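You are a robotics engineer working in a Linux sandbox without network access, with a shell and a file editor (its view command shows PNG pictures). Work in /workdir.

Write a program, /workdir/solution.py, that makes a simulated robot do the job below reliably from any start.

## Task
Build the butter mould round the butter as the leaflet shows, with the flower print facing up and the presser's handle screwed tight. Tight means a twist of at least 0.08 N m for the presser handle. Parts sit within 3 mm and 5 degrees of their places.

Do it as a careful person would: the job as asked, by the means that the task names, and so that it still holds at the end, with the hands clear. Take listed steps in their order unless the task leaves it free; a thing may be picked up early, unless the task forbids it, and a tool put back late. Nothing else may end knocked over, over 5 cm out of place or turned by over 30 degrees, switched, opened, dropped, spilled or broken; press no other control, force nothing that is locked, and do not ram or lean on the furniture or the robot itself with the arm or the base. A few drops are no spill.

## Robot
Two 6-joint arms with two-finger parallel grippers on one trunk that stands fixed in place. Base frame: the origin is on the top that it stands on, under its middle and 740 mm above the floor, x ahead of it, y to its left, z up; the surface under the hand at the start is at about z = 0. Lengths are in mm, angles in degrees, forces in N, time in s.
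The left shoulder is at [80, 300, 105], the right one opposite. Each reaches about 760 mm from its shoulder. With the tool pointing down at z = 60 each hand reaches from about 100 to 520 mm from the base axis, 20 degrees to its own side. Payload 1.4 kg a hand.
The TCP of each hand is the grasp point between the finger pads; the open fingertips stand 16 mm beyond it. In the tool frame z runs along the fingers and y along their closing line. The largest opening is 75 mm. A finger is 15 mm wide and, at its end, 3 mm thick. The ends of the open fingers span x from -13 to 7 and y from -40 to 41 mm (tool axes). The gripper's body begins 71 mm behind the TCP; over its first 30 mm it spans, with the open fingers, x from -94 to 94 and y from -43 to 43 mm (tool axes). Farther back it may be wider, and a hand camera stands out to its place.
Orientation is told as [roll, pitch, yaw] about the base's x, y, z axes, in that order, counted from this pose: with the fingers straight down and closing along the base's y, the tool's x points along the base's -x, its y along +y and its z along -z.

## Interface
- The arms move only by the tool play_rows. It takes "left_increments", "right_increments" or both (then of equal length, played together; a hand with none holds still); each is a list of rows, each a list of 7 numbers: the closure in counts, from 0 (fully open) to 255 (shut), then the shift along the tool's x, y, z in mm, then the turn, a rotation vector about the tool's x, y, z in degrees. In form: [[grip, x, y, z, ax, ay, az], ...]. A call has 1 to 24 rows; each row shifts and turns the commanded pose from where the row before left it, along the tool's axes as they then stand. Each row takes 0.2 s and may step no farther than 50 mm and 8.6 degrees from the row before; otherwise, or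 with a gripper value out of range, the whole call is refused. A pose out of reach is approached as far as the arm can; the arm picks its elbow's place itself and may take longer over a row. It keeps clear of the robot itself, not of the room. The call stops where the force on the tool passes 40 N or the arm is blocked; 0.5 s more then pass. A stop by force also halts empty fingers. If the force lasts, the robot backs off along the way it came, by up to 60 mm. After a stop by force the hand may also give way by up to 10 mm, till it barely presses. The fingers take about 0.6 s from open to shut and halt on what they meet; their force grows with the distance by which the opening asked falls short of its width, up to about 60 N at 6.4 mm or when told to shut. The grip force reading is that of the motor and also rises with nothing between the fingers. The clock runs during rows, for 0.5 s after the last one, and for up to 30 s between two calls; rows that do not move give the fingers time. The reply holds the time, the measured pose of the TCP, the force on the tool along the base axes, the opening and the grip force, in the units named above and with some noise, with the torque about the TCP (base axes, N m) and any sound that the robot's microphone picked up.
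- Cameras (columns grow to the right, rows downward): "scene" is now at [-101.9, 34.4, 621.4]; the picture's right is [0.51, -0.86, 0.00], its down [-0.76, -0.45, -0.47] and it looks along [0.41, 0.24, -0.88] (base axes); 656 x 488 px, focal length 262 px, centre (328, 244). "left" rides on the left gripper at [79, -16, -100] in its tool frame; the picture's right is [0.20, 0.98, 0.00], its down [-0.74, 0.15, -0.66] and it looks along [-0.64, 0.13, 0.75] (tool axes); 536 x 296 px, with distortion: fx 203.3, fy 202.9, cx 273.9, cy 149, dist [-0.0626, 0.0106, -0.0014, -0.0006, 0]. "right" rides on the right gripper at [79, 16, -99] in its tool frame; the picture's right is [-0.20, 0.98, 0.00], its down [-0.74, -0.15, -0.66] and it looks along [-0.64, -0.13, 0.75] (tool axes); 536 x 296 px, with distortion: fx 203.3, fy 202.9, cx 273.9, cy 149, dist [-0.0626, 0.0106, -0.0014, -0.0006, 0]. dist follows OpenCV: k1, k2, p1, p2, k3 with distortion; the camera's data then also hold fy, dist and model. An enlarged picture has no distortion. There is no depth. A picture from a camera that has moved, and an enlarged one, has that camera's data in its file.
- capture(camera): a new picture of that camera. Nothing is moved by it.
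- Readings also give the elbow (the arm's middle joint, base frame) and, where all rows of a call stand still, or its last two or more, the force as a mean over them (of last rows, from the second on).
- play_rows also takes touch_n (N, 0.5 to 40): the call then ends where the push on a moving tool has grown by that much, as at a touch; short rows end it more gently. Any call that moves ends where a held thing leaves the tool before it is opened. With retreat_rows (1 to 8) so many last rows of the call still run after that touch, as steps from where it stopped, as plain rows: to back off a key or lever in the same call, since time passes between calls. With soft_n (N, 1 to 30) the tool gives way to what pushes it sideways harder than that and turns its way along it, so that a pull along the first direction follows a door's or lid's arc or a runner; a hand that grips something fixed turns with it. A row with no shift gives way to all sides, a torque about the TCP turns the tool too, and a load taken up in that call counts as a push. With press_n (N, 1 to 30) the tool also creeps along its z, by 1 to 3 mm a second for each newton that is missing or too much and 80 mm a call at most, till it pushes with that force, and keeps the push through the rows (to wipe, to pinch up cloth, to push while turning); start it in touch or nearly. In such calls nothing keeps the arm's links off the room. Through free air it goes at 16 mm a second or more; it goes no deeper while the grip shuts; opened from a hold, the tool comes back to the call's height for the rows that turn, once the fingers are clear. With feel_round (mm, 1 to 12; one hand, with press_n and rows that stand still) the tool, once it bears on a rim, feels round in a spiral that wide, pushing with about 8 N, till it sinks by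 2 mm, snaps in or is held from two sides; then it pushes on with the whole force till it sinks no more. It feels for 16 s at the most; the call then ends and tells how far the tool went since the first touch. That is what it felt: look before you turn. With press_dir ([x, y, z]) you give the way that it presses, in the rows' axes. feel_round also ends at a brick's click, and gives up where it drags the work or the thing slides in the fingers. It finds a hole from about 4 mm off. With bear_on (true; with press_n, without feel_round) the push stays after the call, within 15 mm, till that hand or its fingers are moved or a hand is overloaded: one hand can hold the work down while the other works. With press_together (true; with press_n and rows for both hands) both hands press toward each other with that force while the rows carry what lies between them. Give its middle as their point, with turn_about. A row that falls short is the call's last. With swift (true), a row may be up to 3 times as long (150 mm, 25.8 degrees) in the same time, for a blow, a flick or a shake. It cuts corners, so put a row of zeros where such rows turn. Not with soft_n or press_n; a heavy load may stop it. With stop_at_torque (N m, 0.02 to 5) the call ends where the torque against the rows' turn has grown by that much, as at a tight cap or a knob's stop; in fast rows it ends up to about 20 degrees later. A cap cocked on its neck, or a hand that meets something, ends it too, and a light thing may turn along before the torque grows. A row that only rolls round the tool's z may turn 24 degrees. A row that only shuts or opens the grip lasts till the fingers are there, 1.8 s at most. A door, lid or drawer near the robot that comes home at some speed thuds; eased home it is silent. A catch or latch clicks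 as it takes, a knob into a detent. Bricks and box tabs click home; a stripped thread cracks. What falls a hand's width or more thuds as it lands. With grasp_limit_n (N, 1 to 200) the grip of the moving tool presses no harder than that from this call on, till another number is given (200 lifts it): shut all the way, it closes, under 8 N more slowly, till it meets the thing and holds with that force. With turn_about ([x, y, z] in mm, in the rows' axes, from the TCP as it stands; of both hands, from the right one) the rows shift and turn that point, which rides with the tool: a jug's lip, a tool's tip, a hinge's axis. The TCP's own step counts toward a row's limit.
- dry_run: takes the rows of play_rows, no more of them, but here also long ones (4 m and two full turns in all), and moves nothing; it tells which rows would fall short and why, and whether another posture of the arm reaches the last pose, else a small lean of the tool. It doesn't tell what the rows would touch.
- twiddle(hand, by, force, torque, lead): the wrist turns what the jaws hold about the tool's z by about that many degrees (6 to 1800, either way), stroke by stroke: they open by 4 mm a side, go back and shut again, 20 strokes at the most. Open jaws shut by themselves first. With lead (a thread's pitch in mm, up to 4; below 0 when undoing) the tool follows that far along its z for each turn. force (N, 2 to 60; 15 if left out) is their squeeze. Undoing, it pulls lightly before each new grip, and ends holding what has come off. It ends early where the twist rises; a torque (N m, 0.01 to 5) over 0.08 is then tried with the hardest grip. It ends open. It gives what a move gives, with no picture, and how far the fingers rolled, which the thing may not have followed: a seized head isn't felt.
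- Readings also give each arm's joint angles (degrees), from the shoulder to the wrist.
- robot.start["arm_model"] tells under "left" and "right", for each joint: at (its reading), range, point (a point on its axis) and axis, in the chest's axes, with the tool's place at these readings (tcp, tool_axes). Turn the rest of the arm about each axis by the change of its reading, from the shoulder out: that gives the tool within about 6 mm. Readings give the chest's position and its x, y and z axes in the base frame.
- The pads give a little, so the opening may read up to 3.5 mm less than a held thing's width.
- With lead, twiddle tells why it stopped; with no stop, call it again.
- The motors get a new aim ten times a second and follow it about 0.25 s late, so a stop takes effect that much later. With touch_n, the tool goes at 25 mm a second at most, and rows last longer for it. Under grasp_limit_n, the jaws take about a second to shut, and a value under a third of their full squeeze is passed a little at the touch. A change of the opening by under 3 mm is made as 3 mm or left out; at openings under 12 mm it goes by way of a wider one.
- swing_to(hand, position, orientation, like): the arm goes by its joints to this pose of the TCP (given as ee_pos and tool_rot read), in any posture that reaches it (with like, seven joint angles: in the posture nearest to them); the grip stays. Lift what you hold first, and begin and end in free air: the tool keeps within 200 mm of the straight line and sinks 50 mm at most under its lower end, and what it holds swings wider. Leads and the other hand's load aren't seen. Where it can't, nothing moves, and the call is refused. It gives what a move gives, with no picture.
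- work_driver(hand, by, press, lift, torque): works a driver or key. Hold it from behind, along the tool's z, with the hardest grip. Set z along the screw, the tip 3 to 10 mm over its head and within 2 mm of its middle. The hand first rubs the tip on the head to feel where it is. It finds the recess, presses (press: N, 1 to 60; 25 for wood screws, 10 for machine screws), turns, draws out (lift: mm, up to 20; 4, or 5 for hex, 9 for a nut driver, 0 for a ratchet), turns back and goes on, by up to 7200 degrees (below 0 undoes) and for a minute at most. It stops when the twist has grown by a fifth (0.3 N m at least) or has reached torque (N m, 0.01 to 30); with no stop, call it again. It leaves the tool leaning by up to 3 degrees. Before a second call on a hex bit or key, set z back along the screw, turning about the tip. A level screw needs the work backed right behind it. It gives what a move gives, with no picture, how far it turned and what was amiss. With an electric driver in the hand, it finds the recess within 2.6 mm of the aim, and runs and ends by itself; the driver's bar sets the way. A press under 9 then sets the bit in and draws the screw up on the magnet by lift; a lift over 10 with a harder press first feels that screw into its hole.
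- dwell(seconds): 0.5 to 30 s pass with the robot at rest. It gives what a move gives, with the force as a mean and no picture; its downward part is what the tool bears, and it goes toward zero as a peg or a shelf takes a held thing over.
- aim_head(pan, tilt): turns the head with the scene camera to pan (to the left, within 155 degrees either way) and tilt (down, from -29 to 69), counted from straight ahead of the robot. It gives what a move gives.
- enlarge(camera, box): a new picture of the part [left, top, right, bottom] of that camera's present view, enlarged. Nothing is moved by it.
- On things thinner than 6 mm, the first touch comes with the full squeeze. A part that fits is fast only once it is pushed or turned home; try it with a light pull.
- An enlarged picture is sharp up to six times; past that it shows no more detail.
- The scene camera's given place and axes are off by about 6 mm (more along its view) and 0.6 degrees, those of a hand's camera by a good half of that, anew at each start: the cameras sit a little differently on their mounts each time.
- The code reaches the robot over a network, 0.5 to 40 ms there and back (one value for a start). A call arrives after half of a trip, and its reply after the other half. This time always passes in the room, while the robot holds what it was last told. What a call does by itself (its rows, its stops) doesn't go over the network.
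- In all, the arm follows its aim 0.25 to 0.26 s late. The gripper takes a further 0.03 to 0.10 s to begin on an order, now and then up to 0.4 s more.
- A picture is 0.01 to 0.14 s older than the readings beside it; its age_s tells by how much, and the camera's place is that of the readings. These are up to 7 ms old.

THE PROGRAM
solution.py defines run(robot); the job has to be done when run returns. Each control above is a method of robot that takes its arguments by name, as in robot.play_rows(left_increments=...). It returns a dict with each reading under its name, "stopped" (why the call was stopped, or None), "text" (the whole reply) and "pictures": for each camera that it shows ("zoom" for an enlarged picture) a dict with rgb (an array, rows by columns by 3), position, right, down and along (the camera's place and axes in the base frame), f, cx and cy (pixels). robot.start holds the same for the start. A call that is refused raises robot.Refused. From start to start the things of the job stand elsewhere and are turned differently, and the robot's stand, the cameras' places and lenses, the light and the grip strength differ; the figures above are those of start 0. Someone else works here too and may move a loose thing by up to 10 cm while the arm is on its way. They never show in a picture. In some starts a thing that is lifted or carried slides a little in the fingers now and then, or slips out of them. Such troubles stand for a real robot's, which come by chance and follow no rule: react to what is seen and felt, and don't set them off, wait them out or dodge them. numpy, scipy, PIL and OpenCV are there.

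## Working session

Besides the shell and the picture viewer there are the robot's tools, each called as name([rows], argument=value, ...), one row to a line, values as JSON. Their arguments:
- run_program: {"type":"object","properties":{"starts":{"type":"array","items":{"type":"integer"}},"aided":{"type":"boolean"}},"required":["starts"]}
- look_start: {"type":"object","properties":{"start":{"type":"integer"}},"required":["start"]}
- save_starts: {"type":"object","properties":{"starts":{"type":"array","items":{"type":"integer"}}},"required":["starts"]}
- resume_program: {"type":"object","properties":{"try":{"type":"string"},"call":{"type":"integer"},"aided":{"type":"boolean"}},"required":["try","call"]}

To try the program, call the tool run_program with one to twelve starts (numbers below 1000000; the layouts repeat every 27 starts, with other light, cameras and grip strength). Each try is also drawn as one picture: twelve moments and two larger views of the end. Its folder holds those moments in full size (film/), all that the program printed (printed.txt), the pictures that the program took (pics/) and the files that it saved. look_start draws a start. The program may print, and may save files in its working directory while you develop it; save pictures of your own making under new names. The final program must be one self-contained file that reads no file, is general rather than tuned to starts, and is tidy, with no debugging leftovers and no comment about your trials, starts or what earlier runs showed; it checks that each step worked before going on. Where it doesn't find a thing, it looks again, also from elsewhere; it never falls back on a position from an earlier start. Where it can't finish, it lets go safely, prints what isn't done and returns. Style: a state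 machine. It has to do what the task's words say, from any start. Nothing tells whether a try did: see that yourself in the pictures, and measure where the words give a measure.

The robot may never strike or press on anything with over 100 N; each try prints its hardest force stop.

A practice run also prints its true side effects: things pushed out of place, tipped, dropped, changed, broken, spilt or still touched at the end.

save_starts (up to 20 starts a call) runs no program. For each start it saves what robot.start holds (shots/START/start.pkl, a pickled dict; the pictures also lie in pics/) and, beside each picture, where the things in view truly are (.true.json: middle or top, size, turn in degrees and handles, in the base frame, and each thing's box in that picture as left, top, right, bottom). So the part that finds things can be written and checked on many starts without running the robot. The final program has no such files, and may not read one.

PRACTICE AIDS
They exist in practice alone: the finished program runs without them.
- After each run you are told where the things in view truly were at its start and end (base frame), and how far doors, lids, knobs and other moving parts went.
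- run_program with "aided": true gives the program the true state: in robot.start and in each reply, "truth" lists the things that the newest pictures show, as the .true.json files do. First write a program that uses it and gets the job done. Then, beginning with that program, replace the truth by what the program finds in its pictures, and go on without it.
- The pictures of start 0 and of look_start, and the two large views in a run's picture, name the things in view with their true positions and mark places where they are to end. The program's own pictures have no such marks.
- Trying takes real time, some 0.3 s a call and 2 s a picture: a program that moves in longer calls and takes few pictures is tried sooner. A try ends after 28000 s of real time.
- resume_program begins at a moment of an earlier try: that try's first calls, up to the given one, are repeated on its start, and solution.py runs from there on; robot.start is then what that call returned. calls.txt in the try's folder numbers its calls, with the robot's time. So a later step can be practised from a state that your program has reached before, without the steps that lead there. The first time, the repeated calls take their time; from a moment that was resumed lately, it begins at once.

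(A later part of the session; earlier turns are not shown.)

```bash
cd /workdir && cat src/plan.py src/harness.py
```

```text
# ---------------------------------------------------------------- planning grips and paths

Grip = namedtuple("Grip", "T width depth drop cost")
Node = namedtuple("Node", "goal T entry skew")
Leg = namedtuple("Leg", "name side grip spin goal place cost")
# The heights over its place at which a part has to find its way into, or on to, something.
GATES = {"plate": [7], "butter": [-1.5], "side": [8], "end": [68], "yoke": [30, 8], "presser": [8], "handle": [14]}
# The height of the line about which a part may be tipped on its way in, and by how many degrees at each height.
SKEW_IN = {"yoke": (22, [0, 8, 20], [6, 12, 22]), "end": (0, [30, 55, 68], [0, 3, 7])}
SKEW_OUT = {"yoke": (36, [0], [25]), "butter": (24, [0, 30], [10, 20]), "plate": (6, [0, 10], [4, 12]),
            "presser": (8, [0, 10], [4, 12]), "side": (70, [0], [5]), "end": (62, [0], [5])}
CLEAR = 8.0


def pinch(kind, width, depth, drop=0.0, xs=(0,), yaws=(0,), cost=0.0):
    """Grips from above, at many leans about the closing line, with the fingertips this deep below the top."""
    grips = []
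    for lean in range(-45, 66, 5):
        a = np.radians(lean)
        low = max(z * np.cos(a) + u * np.sin(a) for u, z in ((6.5, 6), (-6, 6), (-25, -20)))
        grips += [Grip(shift(x, 0, BULK[kind][2] - depth + low) @ turn("z", yaw) @ turn("y", 180 - lean) @ shift(z=-10),
                       width, depth, drop, cost + (lean / 45) ** 2) for x in xs for yaw in yaws]
    return grips


GRIPS = {
    "plate": pinch("plate", 50, 9.5) + pinch("plate", 50, 9.5, xs=(-42, -21, 21, 42), cost=1.0),
    "butter": pinch("butter", 47, 32) + pinch("butter", 47, 32, xs=(-18, 18), cost=3.0),
    "side": pinch("side", 12, 20, 1, (-75, 0, 75), (0, 180)) + pinch("side", 12, 24, 1, (-88, 88), (0, 180), 1.5)
    + pinch("side", 12, 9, 5, yaws=(0, 180), cost=9.0),
    "end": pinch("end", 11.4, 10, 7) + pinch("end", 11.4, 10, 13.5, cost=1.0) + pinch("end", 58, 11, 14.5, yaws=(90,), cost=2.0),
    "yoke": pinch("yoke", 14, 12, 1) + pinch("yoke", 14, 12, 3, (-40, 40), cost=1.0),
    "presser": pinch("presser", 50, 10, 5) + pinch("presser", 50, 10, 5, (-42, -21, 21, 42), cost=1.0),
    "handle": [Grip(shift(z=35) @ turn("y", 180 - lean) @ shift(z=-6), 36, 26, 0, (lean / 120) ** 2) for lean in range(-130, 131, 5)],
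}


def hand_balls(side, opening):
    """Balls (x, y, z, radius) that fill the hand, in the tool's axes; the first are the points of the fingers' ends."""
    half, eye = opening / 2, -17 if side == "left" else 17
    tips = [(x, s * (half + y), z, 0) for z, back, thick in ((16, -6, 2.75), (7, -12.7, 4.3), (-9.8, -25.3, 7.3))
            for x in (back, back / 2 + 3, 6.5) for y in (0, thick) for s in (-1, 1)]
    bones = [(x, s * (half + y), z, r) for z, back, y, r in ((-25, -33, 7.5, 9), (-45, -52, 13, 14))
             for x in np.linspace(back, -2, 4) for s in (-1, 1)]
    body = [(x, y, -71, 21) for x in (-78, -44, -10) for y in (-max(half + 12, 28), 0, max(half + 12, 28))]
    rest = [(-44, 0, z, 38) for z in (-110, -150, -190)] + [(87, eye, -107, 25), (55, eye, -112, 18), (20, 0, -112, 18)]
    return np.array(tips + bones + body + rest, float)


TIPS = 36
UNDERSIDE = np.array([(-78, 0, -71, 21), (-44, 0, -110, 38), (87, 0, -107, 25), (-33, 0, -25, 9)], float)
ARM_BALLS = [np.array(b, float) for b in ([(0, 0, 264, 55), (0, 0, 190, 45)], [(-20, 0, z, 50) for z in (50, 120, 190, 252)],
                                          [(0, 0, 35, 42), (-30, 0, 74, 40), (-65, 0, 74, 40)])]


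def skin(kind):
    """Balls that cover a carried thing."""
    x, y, z, r = BULK[kind]
    points = grid(np.linspace(-x, x, int(x / 8) + 1), np.linspace(-y, y, int(y / 12) + 1 + (y > 0)), [r, z / 2, z - r])
    return np.c_[points, np.full(len(points), r)]


class Room:
    """Everything that an arm has to keep clear of, as boxes with rounded outlines."""

    def __init__(self, world, leaving=()):
        self.world = world
        solids = [(world.pose(n), BULK[kind_of(n)]) for n in world.things()
                  if n not in leaving and kind_of(n) != "leaflet" and world.parent[n] not in MOUNT]
        solids += [(shift(*at[:2]), (0, 0, 150, 52)) for at in MOUNT.values()]
        solids += [(np.eye(4), (0, 0, 60, 50)), (MAST, (0, 0, 700, 42))]
        if "leaflet" in world.value:
            solids.append((world.pose("leaflet") @ shift(y=96) @ turn("x", 27) @ shift(y=-40), (215, 50, 305, 0)))
        if "presser" in world.things() and "presser" not in leaving and world.parent["presser"] not in MOUNT:
            solids.append((world.pose("presser"), (0, 0, 29, 6)))
        self.frames = np.array([inv(T) for T, _ in solids], np.float32)
        self.sizes = np.array([size for _, size in solids], np.float32)

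    def gaps(self, centres):
        """From each point to the nearest thing or the table."""
        points = centres.reshape(-1, 3).astype(np.float32)
        p = points @ np.swapaxes(self.frames[:, :3, :3], 1, 2) + self.frames[:, None, :3, 3]
        x, y, z, r = self.sizes.T[..., None]
        u, v = np.abs(p[..., 0]) - x, np.abs(p[..., 1]) - y
        aside = np.hypot(np.maximum(u, 0), np.maximum(v, 0)) + np.minimum(np.maximum(u, v), 0) - r
        above = np.abs(p[..., 2] - z / 2) - z / 2
        gap = np.hypot(np.maximum(aside, 0), np.maximum(above, 0)) + np.minimum(np.maximum(aside, above), 0)
        return np.minimum(gap.min(0), points[:, 2]).reshape(centres.shape[:-1])

    def clearance(self, side, qs, balls):
        """For sets of joint readings: the gap of each of these balls in the tool's axes, and last that of the arm."""
        *links, _ = frames(side, qs + self.world.value[side + " joints"])
        tool = self.world.tool_at(side, qs)
        centres = apply(tool, balls[:, :3])
        own = (centres - links[0][..., None, :3, 3]) @ links[0][..., :3, :3]
        own[..., 2] -= np.clip(own[..., 2], 0, UPPER)
        gaps = np.minimum(self.gaps(centres), np.linalg.norm(own, axis=-1) - 35) - balls[:, 3]
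        arm = np.concatenate([self.gaps(apply(T, b[:, :3])) - b[:, 3] for T, b in zip(links, ARM_BALLS)], -1)
        return np.concatenate([gaps, arm.min(-1, keepdims=True)], -1)


def strain(q):
    """The cost of a posture: nothing in the midst of the joints' ranges, without bound near their ends."""
    room = leeway(q, 6)
    return np.where(room > 1.5, np.minimum(8 / np.maximum(room, 1), 8) ** 1.5 * 0.5, np.inf)


def above(world, side, T, height):
    """Joint readings that hold the tool this much higher, leaning outward as far as the wrist needs it."""
    outward = flat(*T[:2, 3], np.degrees(np.arctan2(*(T[:3, 3] - MOUNT[side])[1::-1])), T[2, 3])
    qs = world.joints_for(side, shift(z=height) @ outward @ turn("y", -np.arange(0, 70, 3.0)) @ inv(outward) @ T)
    return qs[np.argmax(np.minimum(leeway(qs), 4.0))]


def entering(world, side, skew, T, hold, height):
    """Joint readings, and their cost, that hold a part this much above the pose T, tipped as far as reach asks and fit allows."""
    pivot, heights, limits = skew or (0, [0], [0])
    skews = np.linspace(-1, 1, 21 if skew else 1) * np.interp(height, heights, limits)
    qs = world.joints_for(side, shift(z=height) @ T @ shift(z=pivot) @ turn("x", skews) @ shift(z=-pivot) @ hold)
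    costs = strain(qs) + np.abs(skews) / 3
    best = costs.argmin() if np.isfinite(costs.min()) else leeway(qs).argmax()
    return qs[best], costs[best]


def find_path(world, side, start, end, balls):
    """Joint stops that lead from start to end clear of everything, by way of raised or folded postures if need be."""
    room = Room(world)
    ends = room.clearance(side, np.array([start, end]), balls).min(0)

    def detours(q):
        T = world.tool_at(side, q)
        raised = [above(world, side, T, h) for h in (25, 60, 130)]
        return [[], raised[:1], raised[:2], raised, raised[:2] + [folded(q)]]

    known = {}

    def cost(a, b):
        key = (*a, *b)
        if key not in known:
            qs = between(a, b, 2.5)
            gaps = room.clearance(side, qs, balls)
            steps = np.linalg.norm(np.diff(world.tool_at(side, qs)[:, :3, 3], axis=0), axis=1)
            tight = np.clip(1 - gaps.min(1) / 35, 0, 2) ** 2
            barred = (gaps < np.minimum(CLEAR, ends - 1.0)).any() or leeway(qs[1:]).min() < min(1, leeway(start), leeway(end)) - 1
            known[key] = steps.sum() + np.abs(b - a).max() * 3 + 12 * steps @ (tight[1:] + tight[:-1]) + 1e5 * barred
        return known[key]

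    arrivals = detours(end)
    paths = [[start, *out, *back[::-1], end] for out in detours(start) for back in arrivals]
    price, path = min(((sum(map(cost, p, p[1:])), p) for p in paths), key=lambda pair: pair[0])
    return path[1:] if price < 1e5 else None


def about(axis, degrees):
    return shift(*axis) @ turn("z", degrees) @ shift(*-axis)


def screw_sweep(world, side, tools, axis, margin=3):
    """How many degrees the tool can be turned clockwise round an upright axis."""
    fine = leeway(world.joints_for(side, about(axis, -np.arange(0, 141, 10)) @ tools[..., None, :, :])) > margin
    return 10 * np.cumprod(fine, -1).sum(-1) - 10


def entry_of(world, name):
    """How far a part has to be lifted to come free."""
    return {"rack": 14, "base": GATES[kind_of(name)][0], "presser": 14}.get(world.parent[name], 4)


class Router:
    """Finds the cheapest way to bring a part to a goal: in one grip, or by setting it down to grip it anew."""

    def __init__(self, world, name, goals, allowed, held=None):
        self.world, self.name, self.kind, self.goals, self.allowed = world, name, kind_of(name), goals, allowed
        self.grips = GRIPS[self.kind] + ([held] if held else [])
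        self.spins = turn("z", np.array(SPINS.get(self.kind, [0, 180]), float))
        self.room = Room(world, [name])
        self.nodes = [Node(None, world.pose(name), entry_of(world, name), SKEW_OUT.get(self.kind))]
        self.nodes += [Node(goal, T, GATES[self.kind][0], SKEW_IN.get(self.kind)) for goal, T in goals.items()]
        self.costs = self.reach(self.nodes)
        self.checked = set()
        if held:
            start = 0, 0, list(MOUNT).index(world.parent[name]), len(self.grips) - 1
            self.costs[0] = np.inf
            self.costs[start] = 0
            self.checked.add(start)

    def lifts(self, entry):
        return np.array([max(entry + CLEAR, g.depth + g.drop + 5) for g in self.grips])

    def reach(self, nodes):
        """Costs by the arms' reach alone, for each node, spin, arm and grip."""
        costs = np.full((len(nodes), len(self.spins), 2, len(self.grips)), np.inf)
        holds = np.array([g.T for g in self.grips])
        tools = np.array([node.T for node in nodes])[:, None, None] @ self.spins[:, None] @ holds
        rise = np.array([self.lifts(node.entry) for node in nodes])[:, None] + np.zeros(tools.shape[:3])
        lowest = (tools[..., 2, :3] @ UNDERSIDE[:, :3].T - UNDERSIDE[:, 3]).min(-1) + tools[..., 2, 3]
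        level = (np.abs(tools[..., 2, 1]) < 0.3) & (lowest > 0)
        for s, side in enumerate(MOUNT):
            near = level & (np.linalg.norm(tools[..., :2, 3] - MOUNT[side][:2], axis=-1) < 680)
            lifted = tools[near]
            lifted[:, 2, 3] += rise[near]
            costs[:, :, s][near] = np.maximum(*(strain(self.world.joints_for(side, T)) for T in (tools[near], lifted)))
            for n, (goal, T, entry, skew) in enumerate(nodes):
                for k, g in np.argwhere(near[n] & (costs[n, :, s] > 0.5)) if skew else []:
                    costs[n, k, s, g] = max(entering(self.world, side, skew, T @ self.spins[k], holds[g], h)[1] for h in (0, rise[n, k, g]))
                if goal == "handle":
                    onward = screw_sweep(self.world, side, shift(z=entry) @ tools[n], T[:3, 3])
                    costs[n, :, s] += np.where(onward >= 40, 3 - np.minimum(onward, 120) / 40 + 30 * (1 + tools[n, ..., 2, 2]), np.inf)
            costs[:, :, s] += 8 * tools[..., 2, 1] ** 2 + np.array([g.cost for g in self.grips]) / 2
        return costs

    def check(self, n, k, s, g):
        """Add the cost of coming close to other things."""
        (goal, T, entry, skew), grip, side = self.nodes[n], self.grips[g], list(MOUNT)[s]
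        heights = np.linspace(grip.drop if goal else 0, self.lifts(entry)[g], 3)
        qs = np.array([entering(self.world, side, skew, T @ self.spins[k], grip.T, h)[0] for h in heights])
        gaps = self.room.clearance(side, qs, hand_balls(side, min(grip.width + (6 if goal else 18), 75))).min(0)
        tips, rest = gaps[:TIPS].min(), gaps[TIPS:].min()
        barred = tips < (3 if goal and self.kind in ("side", "end") else 0.7) or rest < -6 or not self.allowed(side, qs)
        self.costs[n, k, s, g] += np.inf if barred else 2 * max(0, 1 - rest / 15) ** 2 + max(0, -rest)
        self.checked.add((n, k, s, g))

    def add_rests(self, free):
        """Offer places on the table where the part may be set down."""
        places = grid(np.arange(120, 560, 45), np.arange(-630, 631, 45), [0])
        x, y, _, r = BULK[self.kind]
        ring = np.c_[circle(0, 0, max(x + r, 40) + 20, 12), np.zeros(12)]
        rests = [(np.eye(4), [0]), (LYING, range(0, 360, 45))] if self.kind == "handle" else \
            [(np.eye(4), range(0, 360 if self.kind == "side" else 180, 30))]
        nodes, crowding = [], []
        for rest, yaws in rests:
            for T in (flat(*p[:2], yaw) for p in places for yaw in yaws):
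                outline = apply(T, grid(np.linspace(-x - r - 15, x + r + 15, 9), [-y - r - 25, 0, y + r + 25], [0]))
                gap = self.room.gaps(outline + 22 * UP).min()
                if gap > 15 and free(outline):
                    nodes.append(Node(None, T @ rest, 4, None))
                    crowding.append(1 - min(self.room.gaps(apply(T, ring) + 60 * UP).min() / 60, 1))
        if nodes:
            self.nodes += nodes
            self.costs = np.r_[self.costs, self.reach(nodes) + 0.5 * np.array(crowding)[:, None, None, None]]

    def route(self, busy, most):
        """The first leg of the best route of at most so many legs."""
        first_rest = 1 + len(self.goals)
        for _ in range(400):
            costs = self.costs.min(1).reshape(len(self.nodes), -1)
            left = np.where(np.arange(len(self.nodes)) < first_rest, 0.0, np.inf)
            left[0], stages = np.inf, []
            for _ in range(most):
                carry = (costs + left[:, None]).min(0)
                stages.append(((costs + left[:, None]).argmin(0), (costs + carry).argmin(1)))
                left[first_rest:] = (costs + carry).min(1)[first_rest:] + 3.0
            total = costs[0] + carry + np.repeat([0 if side == busy else 0.4 for side in MOUNT], len(self.grips))
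            if not np.isfinite(total.min()):
                return None
            steps, n, hold = [], 0, total.argmin()
            for stage in range(most - 1, -1, -1):
                s, g = divmod(hold, len(self.grips))
                steps += [(m, self.costs[m, :, s, g].argmin(), s, g) for m in (n, stages[stage][0][hold])]
                n = steps[-1][0]
                if n < first_rest:
                    break
                hold = stages[stage - 1][1][n]
            unchecked = [step for step in steps if step not in self.checked]
            if not unchecked:
                (_, k, s, g), (n, j, _, _) = steps[:2]
                goal, T = self.nodes[n][:2]
                self.legs = len(steps) // 2
                place = T @ self.spins[j] @ inv(self.spins[k])
                return Leg(self.name, list(MOUNT)[s], self.grips[g], self.spins[k], goal, place, total.min())
            for step in unchecked:
                self.check(*step)
        return None


def choose_leg(world, names, goals, busy, free, allowed, held=None):
    """The next move for any of these like parts toward any of these goals."""
    routers = [Router(world, name, goals, allowed, held) for name in names]
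    legs = [leg for leg in (router.route(busy, 1) for router in routers) if leg]
    if not legs or min(leg.cost for leg in legs) > 6:
        for router in routers:
            router.add_rests(free)
        legs += [leg for leg in (router.route(busy, 3) for router in routers) if leg]
    return min(legs, key=lambda leg: leg.cost, default=None)


# ================================================================ development harness
import pickle, os, time, traceback
np.set_printoptions(precision=2, suppress=True, linewidth=200)
LOG = open("log.txt", "w")
os.makedirs("ov", exist_ok=True); os.makedirs("ck", exist_ok=True)
class Counted:
    def __init__(s, robot, n=0): s._r, s.n, s.t = robot, n, 0
    def __getattr__(s, k):
        v = getattr(s._r, k)
        if k in ("start", "Refused"): return v
        def call(**kw):
            s.n += 1; r = v(**kw); s.t = r.get("time_s", s.t)
            if r.get("stopped"): trace("STOPPED", k, r["stopped"])
            if "out of reach" in r.get("text", ""): trace("STOPPED reach", r["text"].split("out of reach")[1][:150].replace("\n", " "))
            snd = r.get("sound") or r.get("sounds")
            if snd: trace("SOUND", snd)
            elif any(w in r.get("text", "") for w in ("hear", "sound", "thud", "click", "crack")): trace("TEXT", r["text"][-300:])
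            if "truth" in r: log_truth(r["truth"])
            return r
        return call
KNOWN = []
SHORT = {"butter mould base": "base", "flower print plate": "plate", "chilled butter block": "butter", "grooved side board": "side", "end board": "end", "clamping yoke": "yoke", "presser plate": "presser", "presser handle": "handle"}
def log_truth(things):
    things = things["things"] if isinstance(things, dict) else things
    now = [(SHORT.get(t["name"], t["name"]), *map(int, t["centre"]), int(t["yaw"]), int(t["tilt"])) for t in things]
    new = [t for t in now if t not in KNOWN]
    names = [t[0] for t in now]
    KNOWN[:] = [t for t in KNOWN if t not in now and names.count(t[0]) < (2 if t[0] in ("side", "end", "yoke") else 1)][-30:] + now
    if new: trace(" TRUTH", *["%s(%d,%d,%d y%d t%d)" % t for t in new])
ROBOT = None
def trace(*a):
    print(f"{ROBOT.n:4d} {ROBOT.t:5.0f}", *[f"{x:.2f}" if isinstance(x, (float, np.floating)) else x for x in a], file=LOG, flush=True)
def show(job, view, label, num=None):
    if isinstance(view, list):
        for k, v in enumerate(view): show(job, v, label, ROBOT.n - len(view) + 1 + k)
        return compare(job, label)
    num = num or ROBOT.n
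    w = job.world; view.T = w.pose(view.camera); k = 1.5
    im = cv2.resize(view.rgb, None, fx=k, fy=k, interpolation=cv2.INTER_CUBIC)
    names = [n for n in w.things() if n not in SCENERY and np.linalg.norm(w.pose(n)[:3, 3] - view.T[:3, 3]) < (450 if view.camera != "scene camera" else 2000)]
    for n in names + ([kind_of(view.camera)] if label == "fingers" else []):
        s = Samples(w.shape(n), w.pose(n), view, w.surroundings(view, [n]), 7.0)
        if not len(s.edge): continue
        off, tr = s.offsets(w.pose(n), 2.5)
        for p, o, t in zip(s.pixels, off, tr):
            c = (0, 255, 0) if abs(o) < 0.8 and t > .3 else ((0, 200, 255) if t > .3 else (255, 0, 255))
            cv2.circle(im, tuple(np.round(((p + .5) * k - .5) * 16).astype(int).tolist()), 14, c, -1, cv2.LINE_AA, 4)
    cv2.putText(im, f"{num} {label}", (4, 16), 0, 0.55, (255, 255, 0), 2)
    cv2.imwrite(f"ov/{num:04d}.jpg", im[..., ::-1], [cv2.IMWRITE_JPEG_QUALITY, 88])
def compare(job, label):
    base = [t for t in KNOWN if t[0] == "base"]; name = job.leg.name
    if base and job.leg.goal and name in job.world.value:
        B = job.world.pose("base"); yaw = yaw_of(B) + wrap(base[-1][4] - yaw_of(B), 180)
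        est = apply(inv(B) @ job.world.pose(name), [0, 0, 14.5 if name == "presser" else BULK[kind_of(name)][2] / 2])
        d = [(est - apply(inv(flat(*base[-1][1:3], yaw, 3)), t[1:4]), t[5]) for t in KNOWN if t[0] == kind_of(name)]
        if d: e, tilt = min(d[-2:], key=lambda x: np.linalg.norm(x[0])); trace("  ERR", label, kind_of(name), e, "tilt", float(np.degrees(np.arccos(min(job.world.pose(name)[2, 2], 1)))), tilt)
class Saver(pickle.Pickler):
    def persistent_id(s, o):
        if o is ROBOT: return "ROBOT"
        if isinstance(o, type) and globals().get(o.__name__) is o: return o.__name__
class Loader(pickle.Unpickler):
    def persistent_load(s, k): return globals()[k]
def mark(job, state):
    trace("==", state.__name__, job.leg.name if job.leg else "")
    for v in [job.eyes.table, *job.eyes.lens.values()]:
        if v is not None: v.slopes = {}
    if job.eyes.table is not None: job.eyes.table.maps = {k: job.eyes.table.maps[k] for k in ("table", "top")}; job.eyes.table.colour = None
    for v in job.eyes.lens.values(): v.colour = v.rgb = None
    for a in job.arms.values(): a.reply = {k: v for k, v in a.reply.items() if k != "pictures"}
    if state.__name__ in CHECKPOINTS:
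        with open(f"ck/{ROBOT.n:04d}.pkl", "wb") as f: Saver(f).dump((job, state.__name__, ROBOT.n))
CHECKPOINTS = ("choose", "line_up", "push", "screw", "check", "grasp", "give_up", "carry", "recover", "regrip")
def run(robot):
    global ROBOT
    ROBOT = Counted(robot); t0 = time.time()
    try:
        if RESUME:
            job, state, ROBOT.n = Loader(open(RESUME, "rb")).load()
            job.run(getattr(job, ENTER or state))
        else:
            job = Job(ROBOT); job.run(job.wake)
    except Exception:
        trace(traceback.format_exc()); print(traceback.format_exc()[-600:])
    trace("END real", time.time() - t0, "cpu", time.process_time())
```

```bash
cd /workdir && sed -n 1,260p src/job.py
```

```text
# ---------------------------------------------------------------- the job

PARK = {"left": np.array([135.0, 60, 25, 30, 0, 0]), "right": np.array([-135.0, 60, 25, 30, 0, 0])}
OTHER = {"left": "right", "right": "left"}
HANDLE_SQUEEZE = 18.0
TIGHT = 0.11
PATIENCE = 12


class Job:
    """The state machine: each state is a method that returns the next state, or raises a Setback."""

    def __init__(self, robot):
        self.robot = robot
        self.arms = {side: Arm(robot, side) for side in MOUNT}
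        self.world = World(self.arms, robot.start)
        self.eyes = Eyes(robot, self.world)
        self.filled, self.lost, self.trued, self.failed, self.twists = {}, {}, set(), [], []
        self.leg = self.source = self.intent = self.trouble = self.gates = None
        self.setbacks = self.progress = self.nudges = 0

    def run(self, state):
        while state:
            mark(self, state)
            try:
                state = state()
            except (Setback, self.robot.Refused) as trouble:
                trace("SETBACK", trouble)
                self.setbacks, self.trouble = self.setbacks + 1, trouble
                state = self.recover if self.setbacks < PATIENCE else self.give_up

    # ---- helpers

    @property
    def arm(self):
        return self.arms[self.leg.side]

    @property
    def kind(self):
        return kind_of(self.leg.name)

    def carrying(self):
        return self.leg is not None and self.leg.name in self.world.children(self.leg.side)

    def gripping(self):
        narrowest, width = 0.7 * self.leg.grip.width, self.leg.grip.width
        return narrowest < self.arm.reading("opening") < width + 2.5 and self.arm.reading("finger_force") > 1

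    def balls(self, side):
        held = [np.c_[apply(self.world.value[n], skin(kind_of(n))[:, :3]), skin(kind_of(n))[:, 3]]
                for n in self.world.children(side) if kind_of(n) in BULK]
        return np.concatenate([hand_balls(side, self.arms[side].reading("opening")), *held])

    def travel(self, side, q, speed=1.0):
        arm = self.arms[side]
        path = find_path(self.world, side, arm.q, q, self.balls(side))
        trace("travel", side, q, "none" if path is None else len(path))
        if path is None:
            raise Setback(f"the {side} arm has no clear way")
        arm.swing(path, speed)

    def rise(self, height):
        side = self.leg.side
        self.arm.follow([above(self.world, side, self.world.pose(side), h) for h in np.linspace(3, height, 5)], 0.3)

    def parked(self, side):
        return np.abs(self.arms[side].q - PARK[side]).max() < 5

    def park(self, side):
        if not self.parked(side):
            self.travel(side, PARK[side])

    def allowed(self, side, qs):
        """Shun a posture that has failed twice, and ask the robot about those that come close to its own body."""
        if sum(s == side and np.abs(q - qs[0]).max() < 3 for s, q in self.failed) > 1:
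            return False
        T = self.world.tool_at(side, qs[0])
        toward = min((np.r_[at[:2] - T[:2, 3], 0] for at in (*MOUNT.values(), np.zeros(3))), key=np.linalg.norm)
        if np.linalg.norm(toward) > 270 and qs[0][2] < 125 or not self.parked(OTHER[side]):
            return True
        qs = np.r_[[above(self.world, side, T, height) for height in (85, 55)], qs[::-1]]
        closer = shift(*max(8 - 4 * self.setbacks, 0) * toward / np.linalg.norm(toward))
        good = self.arms[side].reaches(inverse(side, closer @ forward(side, qs)))
        trace(" allowed", side, qs[-1], good)
        return good

    def seat(self, goal):
        """A part's place, going by how the mould really stands."""
        world, T = self.world, PLACES[goal]
        if kind_of(goal) in ("end", "yoke", "presser"):
            a, b = (apply(world.value[self.filled[side]] @ inv(PLACES[side]), [T[0, 3], PLACES[side][1, 3], 93])
                    for side in ("side A", "side B"))
            skew = np.degrees((b[0] - a[0]) / 64) if goal != "presser" else 0
            T = flat(*((a + b) / 2)[:2], skew) @ shift(-T[0, 3]) @ T
        if goal == "handle":
            return world.pose("presser") @ shift(z=BULK["presser"][2])
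        return world.pose("base") @ T

    def target(self):
        return self.seat(self.leg.goal) @ self.leg.place if self.leg.goal else self.leg.place

    def misplacement(self):
        """Shift and turn of the part from its target, in the target's axes."""
        return untwist(inv(self.target()) @ self.world.pose(self.leg.name))

    def pick_posture(self, height):
        leg = self.leg
        return entering(self.world, leg.side, SKEW_OUT.get(self.kind), self.source @ leg.spin, leg.grip.T, height)[0]

    def place_posture(self, height, offset=np.eye(4)):
        leg, skew = self.leg, SKEW_IN.get(self.kind) if self.leg.goal else None
        return entering(self.world, leg.side, skew, self.target() @ offset, inv(self.world.value[leg.name]), height)[0]

    def floor(self):
        """The height over its place at which a part is let go, so that the fingers touch nothing below."""
        leg = self.leg
        tips = apply(inv(self.world.value[leg.name]), hand_balls(leg.side, leg.grip.width)[:TIPS, :3])
        deeper = BULK[self.kind][2] - leg.grip.depth - tips[:, 2].min()
        return np.clip(leg.grip.drop + deeper * (leg.grip.drop > 1), 0, max(GATES[self.kind][-1] - 3, 0))

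    def watch(self):
        """Look at the carried part and the mould together, as a whole and close up."""
        leg, eyes, world = self.leg, self.eyes, self.world
        if not self.gripping():
            raise Setback(f"the {leg.name} has left the fingers")
        views = eyes.views(leg.side, leg.name)
        if leg.goal:
            eyes.note_mould(views)
        eyes.note_held(views, leg.name)
        show(self, views, "watch")
        trace("watch", self.misplacement(), "in hand", untwist(world.value[leg.name] @ leg.spin @ leg.grip.T))

    def close(self):
        """Grip firmly; the butter is held by an opening just under its width, which squeezes it with a few newtons."""
        arm, width = self.arm, self.leg.grip.width
        if self.kind != "butter":
            return arm.shut(HANDLE_SQUEEZE if self.kind == "handle" else 200)
        for opening in width - np.array([1.9, 2.5, 3.1]):
            arm.open(width + 3)
            arm.open(opening, 4)
            trace("butter", opening, arm.reading("opening"), arm.reading("finger_force"))
            if arm.reading("finger_force") > 2:
                break

    def astray(self, goal, name):
        """How far a part is from a place, as a share of what the job allows; a side board has to be upright for the yokes."""
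        kind, middle = kind_of(name), shift(z=BULK[kind_of(name)][2] / 2)
        T = inv(PLACES[goal] @ middle) @ self.world.value[name] @ middle
        off = min((untwist(T @ turn("z", spin)) for spin in SPINS.get(kind, [0, 180])), key=np.linalg.norm)
        trace("  off", name, off) if np.linalg.norm(off) < 20 else 0
        return max(np.linalg.norm(off[:3]) / 3, np.linalg.norm(off[3:]) / (3 if kind == "side" else 5))

    def take_stock(self):
        """Which places are filled, going by where the parts were last seen; what is shut in by later parts has to stay."""
        world = self.world
        filled = {goal: name for goal, name in self.filled.items() if name in world.value and shut_in(world, name)}
        for goal in PLACES:
            leeway = (0.6 if goal == "butter" and goal not in self.filled else 1) + 0.1 * self.setbacks
            for name in world.children("base"):
                if kind_of(name) == kind_of(goal) and self.astray(goal, name) < leeway:
                    filled[goal] = name
        self.filled = filled

    def lose(self):
        self.lost[self.leg.name] = self.eyes.middle(self.leg.name)
        self.world.forget(self.leg.name)

    # ---- states: getting ready

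    def wake(self):
        """Raise each hand, find its camera's true place by its fingers, and swing the arm out of the head's view."""
        for side, arm in self.arms.items():
            raised = np.array([-np.sign(MOUNT[side][1]) * 10, -5, 85, 20, 0, 0])
            arm.swing([arm.q - [0, 35, 0, 0, 0, 0], raised])
            for opening in (75, 25):
                arm.open(opening)
                view = self.eyes.snap(side)
                self.eyes.note(view, side, tries=2, least=0.3)
                show(self, view, "fingers")
            trace("lens", side, untwist(inv(self.eyes.mount[side]) @ self.world.value[side + " camera"]))
            arm.swing([np.r_[PARK[side][0], raised[1:]], PARK[side]])
        return self.survey

    def survey(self):
        for side in MOUNT:
            self.park(side)
        self.eyes.survey()
        for name, place in self.lost.items():
            if name not in self.world.value:
                seats = [self.seat(goal) for goal in PLACES if kind_of(goal) == kind_of(name) and goal not in self.filled]
                self.eyes.seek(name, place, seats)
        self.take_stock()
        return self.choose

    def choose(self):
        """Plan the next move for the first step of the leaflet that is not done."""
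        world = self.world
        wanting = [goal for goal in PLACES if goal not in self.filled]
        if not wanting:
            return self.finish
        kind = kind_of(wanting[0])
        names = [n for n in world.things() if kind_of(n) == kind and n not in self.filled.values()]
        names = [n for n in names if world.parent[n] == "base"] or names
        if not names or "base" not in world.value:
            raise Setback(f"no {'base' if names else kind} is in sight")
        goals = {goal: self.seat(goal) for goal in wanting if kind_of(goal) == kind}
        held = None
        if self.carrying():
            names, held = [self.leg.name], self.leg.grip._replace(T=inv(world.value[self.leg.name]))
        leg = choose_leg(world, names, goals, self.leg and self.leg.side, self.eyes.bare, self.allowed, held)
        if leg is None:
            self.failed.clear()
            raise Setback(f"the {kind} is out of reach")
        self.leg = leg._replace(place=inv(goals[leg.goal]) @ leg.place) if leg.goal else leg
        trace("LEG", leg.name, leg.side, leg.goal, "lean", np.degrees(np.arctan2(-leg.grip.T[2, 0], -leg.grip.T[2, 2])), leg.grip.T[:3, 3], leg.cost, leg.place[:3, 3])
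        if held:
            return self.carry
        if not self.parked(OTHER[leg.side]):
            self.park(OTHER[leg.side])
            return self.choose
        return self.approach if leg.side in self.trued else self.true_up

    def true_up(self):
        """Before an arm's first work, look over the table with its camera to learn how far its readings are off."""
        side, world = self.leg.side, self.world
        self.trued.add(side)
        offsets = [world.pose(n)[:2, 3] - MOUNT[side][:2] for n in ("base", "rack", self.leg.name) if n in world.value]
        for x, y in sorted(offsets, key=lambda offset: np.linalg.norm(offset) > 550):
            self.travel(side, np.array([np.clip(np.degrees(np.arctan2(y, x)), -60, 60), -15, 105, 80, 0, 0]))
            view = self.eyes.snap(side)
            good = self.eyes.true_up(view)
            show(self, view, "true up")
            if good:
                break
        return self.choose

    # ---- states: moving a part

    def approach(self):
        """Bring the hand over the part and find it with the hand's camera."""
        leg, world = self.leg, self.world
        self.source = world.pose(leg.name)
        self.intent = self.pick_posture(0)
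        self.arm.open(min(leg.grip.width + 18, 75))
        self.travel(leg.side, above(world, leg.side, self.source @ leg.spin @ leg.grip.T, leg.grip.depth + 70))
        view = self.eyes.snap(leg.side)
        found = self.eyes.take_in(view, leg.name)
        show(self, view, "approach")
        if not found:
            world.forget(leg.name)
            raise Setback(f"the {leg.name} is gone")
        moved = untwist(inv(self.source) @ world.pose(leg.name))
        if np.abs(moved).max() > 15:
            raise Setback(f"the {leg.name} has been moved")
        return self.grasp

    def grasp(self):
        """Look again from close by, come down round the part, grip it and lift it clear."""
```

```bash
cd /workdir && sed -n 261,504p src/job.py
```

```text
        leg, world, arm, kind = self.leg, self.world, self.arm, self.kind
        self.source = world.pose(leg.name)
        self.travel(leg.side, self.pick_posture(leg.grip.depth + 12), 0.7)
        seen = False
        for span in (None, 80):
            view = self.eyes.snap(leg.side, span and apply(self.source @ leg.spin, leg.grip.T[:3, 3]), span)
            seen |= self.eyes.note(view, leg.name, 1)
            show(self, view, "grasp")
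        if not seen:
            raise Setback(f"the {leg.name} is not under the hand")
        if leg.goal and kind == "side" and np.abs(self.misplacement()[:3]).max() < 3:
            return self.straighten
        self.source = world.pose(leg.name)
        arm.follow([self.pick_posture(h) for h in np.linspace(leg.grip.depth + 6, 3, 4)], 0.3)
        arm.follow([self.pick_posture(0.7)], 0.1)
        off = untwist(inv(world.pose(leg.side)) @ self.source @ leg.spin @ leg.grip.T)
        self.close()
        trace("grasp", off, arm.reading("opening"), arm.reading("finger_force"))
        if not self.gripping():
            arm.open(leg.grip.width + 18)
            raise Setback(f"the fingers missed the {leg.name}")
        lift, on_stud = max(entry_of(world, leg.name) + CLEAR, 20), world.parent[leg.name] == "presser"
        nominal = inv(leg.spin @ leg.grip.T)
        doubt = [1.5, 0.5, 1.5, 4, 4, 4] if kind == "handle" else [1.2, 0.3, 1.2, 0.6, 1.5, 0.6]
        world.put(leg.name, twist(off * [1, 0, 1, 0, 1, 0]) @ nominal, spread(doubt, inv(nominal)), leg.side)
        if on_stud:
            return self.screw
        arm.follow([self.pick_posture(h) for h in np.linspace(2, lift, 4)], 0.25)
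        return self.carry

    def straighten(self):
        """A side board that leans in its slot is drawn upright by closing the fingers lightly round where it belongs."""
        leg, world, arm = self.leg, self.world, self.arm
        self.source = self.target()
        arm.open(50)
        arm.follow([self.pick_posture(h) for h in np.linspace(leg.grip.depth + 10, 4, 5)], 0.2)
        arm.open(0, 12, 4)
        world.put(leg.name, inv(world.pose(leg.side)) @ self.source, seated("side"), leg.side)
        return self.release

    def carry(self):
        leg, world, kind = self.leg, self.world, self.kind
        self.gates = list(GATES[kind]) if leg.goal else [0]
        self.intent = self.place_posture(leg.grip.drop if leg.goal else 0)
        aside = shift(y=20) if leg.goal and kind == "side" else np.eye(4)
        tool = self.target() @ aside @ inv(world.value[leg.name])
        self.travel(leg.side, above(world, leg.side, tool, self.gates[0] + 35), 0.7)
        if not self.gripping():
            raise Setback(f"the {leg.name} has left the fingers")
        view, expected = self.eyes.snap(leg.side), self.target()
        if leg.goal and not self.eyes.take_in(view, "base"):
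            raise Setback("the base is not under the hand")
        show(self, view, "carry")
        if np.abs(untwist(inv(expected) @ self.target())).max() > 15:
            raise Setback("the base has been moved")
        return self.line_up if leg.goal else self.set_down

    def set_down(self):
        arm = self.arm
        arm.follow([self.place_posture(12)], 0.4)
        self.watch()
        arm.follow([self.place_posture(h) for h in (6, 2)], 0.15)
        arm.follow([self.place_posture(-2)], 0.08, free=False)
        trace("down", self.misplacement())
        return self.release

    def line_up(self):
        """Come down to just over the next gate, by sight."""
        arm, gate = self.arm, self.gates[0]
        if self.misplacement()[2] > gate + 25:
            arm.follow([self.place_posture(gate + 14, shift(y=5 if self.kind == "side" else 0))], 0.4)
        self.watch()
        for height in (7, 3, 3, 3, 3):
            for _ in range(3):
                arm.follow([self.place_posture(gate + height)], 0.1, free=gate == GATES[self.kind][0])
                trace("  fk ", self.misplacement(), arm.aim - arm.q)
                if np.hypot(*self.misplacement()[:2]) < 0.2 * height:
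                    break
            self.watch()
            if height == 3 and np.hypot(*self.misplacement()[:2]) < 0.9:
                break
        return self.release if self.kind == "butter" else self.push

    def push(self):
        """Press the part lightly through the gate, feeling round if it bears on the rim."""
        leg, arm, gate = self.leg, self.arm, self.gates[0]
        depth, through = max(gate - 7, self.floor() - 2), max(gate - 2.5, self.floor() + 1.5)
        arm.follow([self.place_posture(h) for h in np.linspace(gate + 1, depth, 3)], 0.06, free=False)
        trace("pushed", self.misplacement(), arm.reading("force"))
        for size in (1.5, 2.5, 3.5):
            if self.misplacement()[2] > through:
                bias = -np.clip(self.misplacement()[:2], -2, 2)
                path = [self.place_posture(depth, shift(*bias + size * np.sin([a / 3, a]))) for a in np.arange(1, 19) * np.pi / 3]
                arm.play(arm.leading(path))
                trace("wiggled", self.misplacement(), arm.reading("force"))
                self.watch()
        if self.misplacement()[2] > through:
            raise Setback(f"the {leg.name} does not go in")
        self.gates.pop(0)
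        if self.kind == "handle":
            self.twists = []
            return self.screw
        floor = self.gates[0] + 10 if self.gates else self.floor()
        if depth > floor:
            arm.follow([self.place_posture(h) for h in np.linspace(depth, floor, 6)], 0.2, free=False)
        if self.gates:
            return self.line_up
        self.watch()
        return self.release

    def release(self):
        leg, world, arm, kind = self.leg, self.world, self.arm, self.kind
        hold, T = inv(world.value[leg.name]), world.pose(leg.name)
        if kind != "butter":
            arm.relax()
            trace("  relaxed", untwist(inv(T) @ world.pose(leg.name))[:3])
            arm.shut(8)
        arm.open(leg.grip.width + 3.5, force=8)
        trace("  opened", untwist(inv(T) @ world.pose(leg.name))[:3], arm.reading("opening"))
        arm.open(leg.grip.width + (7 if leg.grip.width < 20 and leg.goal else 14))
        if leg.goal:
            x, y, _, _, _, yaw = self.misplacement() * (kind == "butter")
            world.put(leg.name, inv(world.pose("base")) @ self.target() @ flat(x, y, yaw), seated(kind), "base")
        else:
            self.eyes.stand(leg.name, shift(*(T - leg.place)[:2, 3]) @ leg.place, (3, 3, 3))
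        skew = SKEW_IN.get(kind) if leg.goal else None
        arm.follow([entering(world, leg.side, skew, T, hold, h)[0] for h in np.linspace(2, leg.grip.depth + 10, 4)], 0.25)
        return self.check

    def check(self):
        """See from two heights that the part sits where it belongs, and that those before it still do."""
        leg, world, eyes, seen = self.leg, self.world, self.eyes, set()
        for height in (0, 55):
            if height:
                self.rise(height)
            views = eyes.views(leg.side, leg.name, 90 + height)
            if leg.goal:
                seen |= eyes.note_mould(views, leg.name)
            elif eyes.weigh(views, leg.name, 1) > 0.4:
                seen.add(leg.name)
            show(self, views, "check")
        trace("CHECK", leg.name, leg.name in seen, self.misplacement())
        if leg.name not in seen:
            self.lose()
            raise Setback(f"the {leg.name} is not where it was put")
        self.take_stock()
        if leg.goal and leg.goal not in self.filled:
            raise Setback(f"the {leg.name} does not sit right")
        if len(self.filled) > self.progress:
            self.progress, self.setbacks, self.failed = len(self.filled), 0, []
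        return self.choose

    # ---- states: the handle

    def tight(self):
        """Whether the last two steps of turning met clearly more twist than those before."""
        return len(self.twists) > 1 and min(self.twists[-2:]) > min(np.median(self.twists), 0.09) + TIGHT

    def screw(self):
        """Turn the handle clockwise round the mould's middle, step by step, as far as the wrist goes or till it is tight."""
        world, arm, side = self.world, self.arm, self.leg.side
        height, axis = self.misplacement()[2], apply(world.pose("base"), PLACES["handle"][:3, 3])
        tool = pose(self.target()[:3, :3], axis + (height + (-2.5 if height > 8 else 0.5)) * UP) @ inv(world.value["handle"])
        for _ in range(2):
            arm.follow([world.joints_for(side, tool)], 0.1, free=False)
        for angle in range(10, max(screw_sweep(world, side, tool, axis, -2), 20) + 1, 10):
            arm.play(arm.leading(world.joints_for(side, about(axis, [5 - angle, -angle]) @ tool)), slipping=True)
            self.twists.append(arm.reading("torque")[2])
            if self.tight():
                break
        trace("stroke", height, angle, np.int_(100 * np.array(self.twists[-angle // 10:])), arm.reading("force"), arm.reading("finger_force"), (world.pose("handle")[:3, 3] - axis))
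        arm.relax()
        arm.open(52)
        world.put("handle", shift(z=BULK["presser"][2] + height), spread([0.3, 0.3, 1.5, 1, 1, 0]), "presser")
        world.put("presser", PLACES["presser"], spread([1.5, 1.2, 0.2, 0.3, 0.3, 1.5]), "base")
        return self.regrip

    def regrip(self):
        """Swing the open fingers back round the handle, see how it sits, and grip it anew unless it is tight and central."""
        world, eyes, arm, side = self.world, self.eyes, self.arm, self.leg.side
        spins, grips = turn("z", np.arange(0, 360, 10.0)), [grip for grip in GRIPS["handle"] if grip.T[2, 2] < -0.7]
        stud, axis = self.seat("handle"), self.seat("handle")[:3, 3]
        tools = stud @ shift(z=self.misplacement()[2]) @ spins[:, None] @ np.array([grip.T for grip in grips])
        k, g = np.unravel_index((screw_sweep(world, side, tools, axis) - 250 * tools[..., 2, 2]).argmax(), tools.shape[:2])
        now = world.pose(side)
        back = wrap(yaw_of(tools[k, g]) - yaw_of(now) - 90) + 90
        path = [about(axis, back * t) @ blend(now, about(axis, -back) @ tools[k, g], t) for t in np.linspace(0.1, 1, 10)]
        arm.follow(world.joints_for(side, np.array(path)), 0.8)
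        views = eyes.views(side, "handle", 90)
        eyes.note_mould(views, "presser")
        seen = eyes.weigh(views, "handle", 1) > 0.35
        show(self, views, "regrip")
        if not seen:
            self.lose()
            raise Setback("the handle has come off the stud")
        self.leg = self.leg._replace(grip=grips[g], spin=np.eye(4), place=spins[k])
        height, aside = self.misplacement()[2], np.hypot(*world.value["presser"][:2, 3])
        trace("regrip", height, "lean", np.degrees(np.arccos(-grips[g].T[2, 2])), back, self.tight(), untwist(world.value["presser"]))
        if self.tight() and height < 2.5:
            self.nudges += 1
            if aside < 1.6 + 0.3 * self.nudges:
                self.filled["handle"] = "handle"
                self.rise(45)
                return self.choose
        elif self.tight() or len(self.twists) > 250:
            self.twists = []
            raise Setback("the handle does not screw down")
        arm.follow([world.joints_for(side, self.target() @ shift(z=height) @ grips[g].T)], 0.1)
        off = untwist(inv(world.pose(side)) @ self.target() @ shift(z=height) @ grips[g].T)
        self.close()
        world.put("handle", twist(off * [1, 0, 1, 0, 1, 0]) @ inv(grips[g].T), spread([0.5] * 6), side)
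        return self.screw

    # ---- states: after a setback, and the end

    def recover(self):
        """Get the hand clear, take stock of what it holds, and doubt what has been seen."""
        leg, world = self.leg, self.world
        if leg is None:
            return self.survey
        if self.intent is not None:
            self.failed.append((leg.side, self.intent))
            self.intent = None
        if self.carrying() and not self.gripping():
            self.lose()
        if not self.carrying() and self.arm.reading("opening") > 4 and self.arm.reading("finger_force") > 1:
            self.arm.open(self.arm.reading("opening") + 8, 3, 8)
        world.loosen(leg.side, spread(2 * SLACK))
        if world.pose(leg.side)[2, 3] < 230 and not self.parked(leg.side):
            self.rise(50)
        return self.choose if self.carrying() else self.survey

    def finish(self):
        for side in MOUNT:
            self.park(side)
        print("The mould is built and its handle is tight.")

    def give_up(self):
        print(f"Not done: {', '.join(goal for goal in PLACES if goal not in self.filled)} ({self.trouble}).")


def run(robot):
    job = Job(robot)
    job.run(job.wake)
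```

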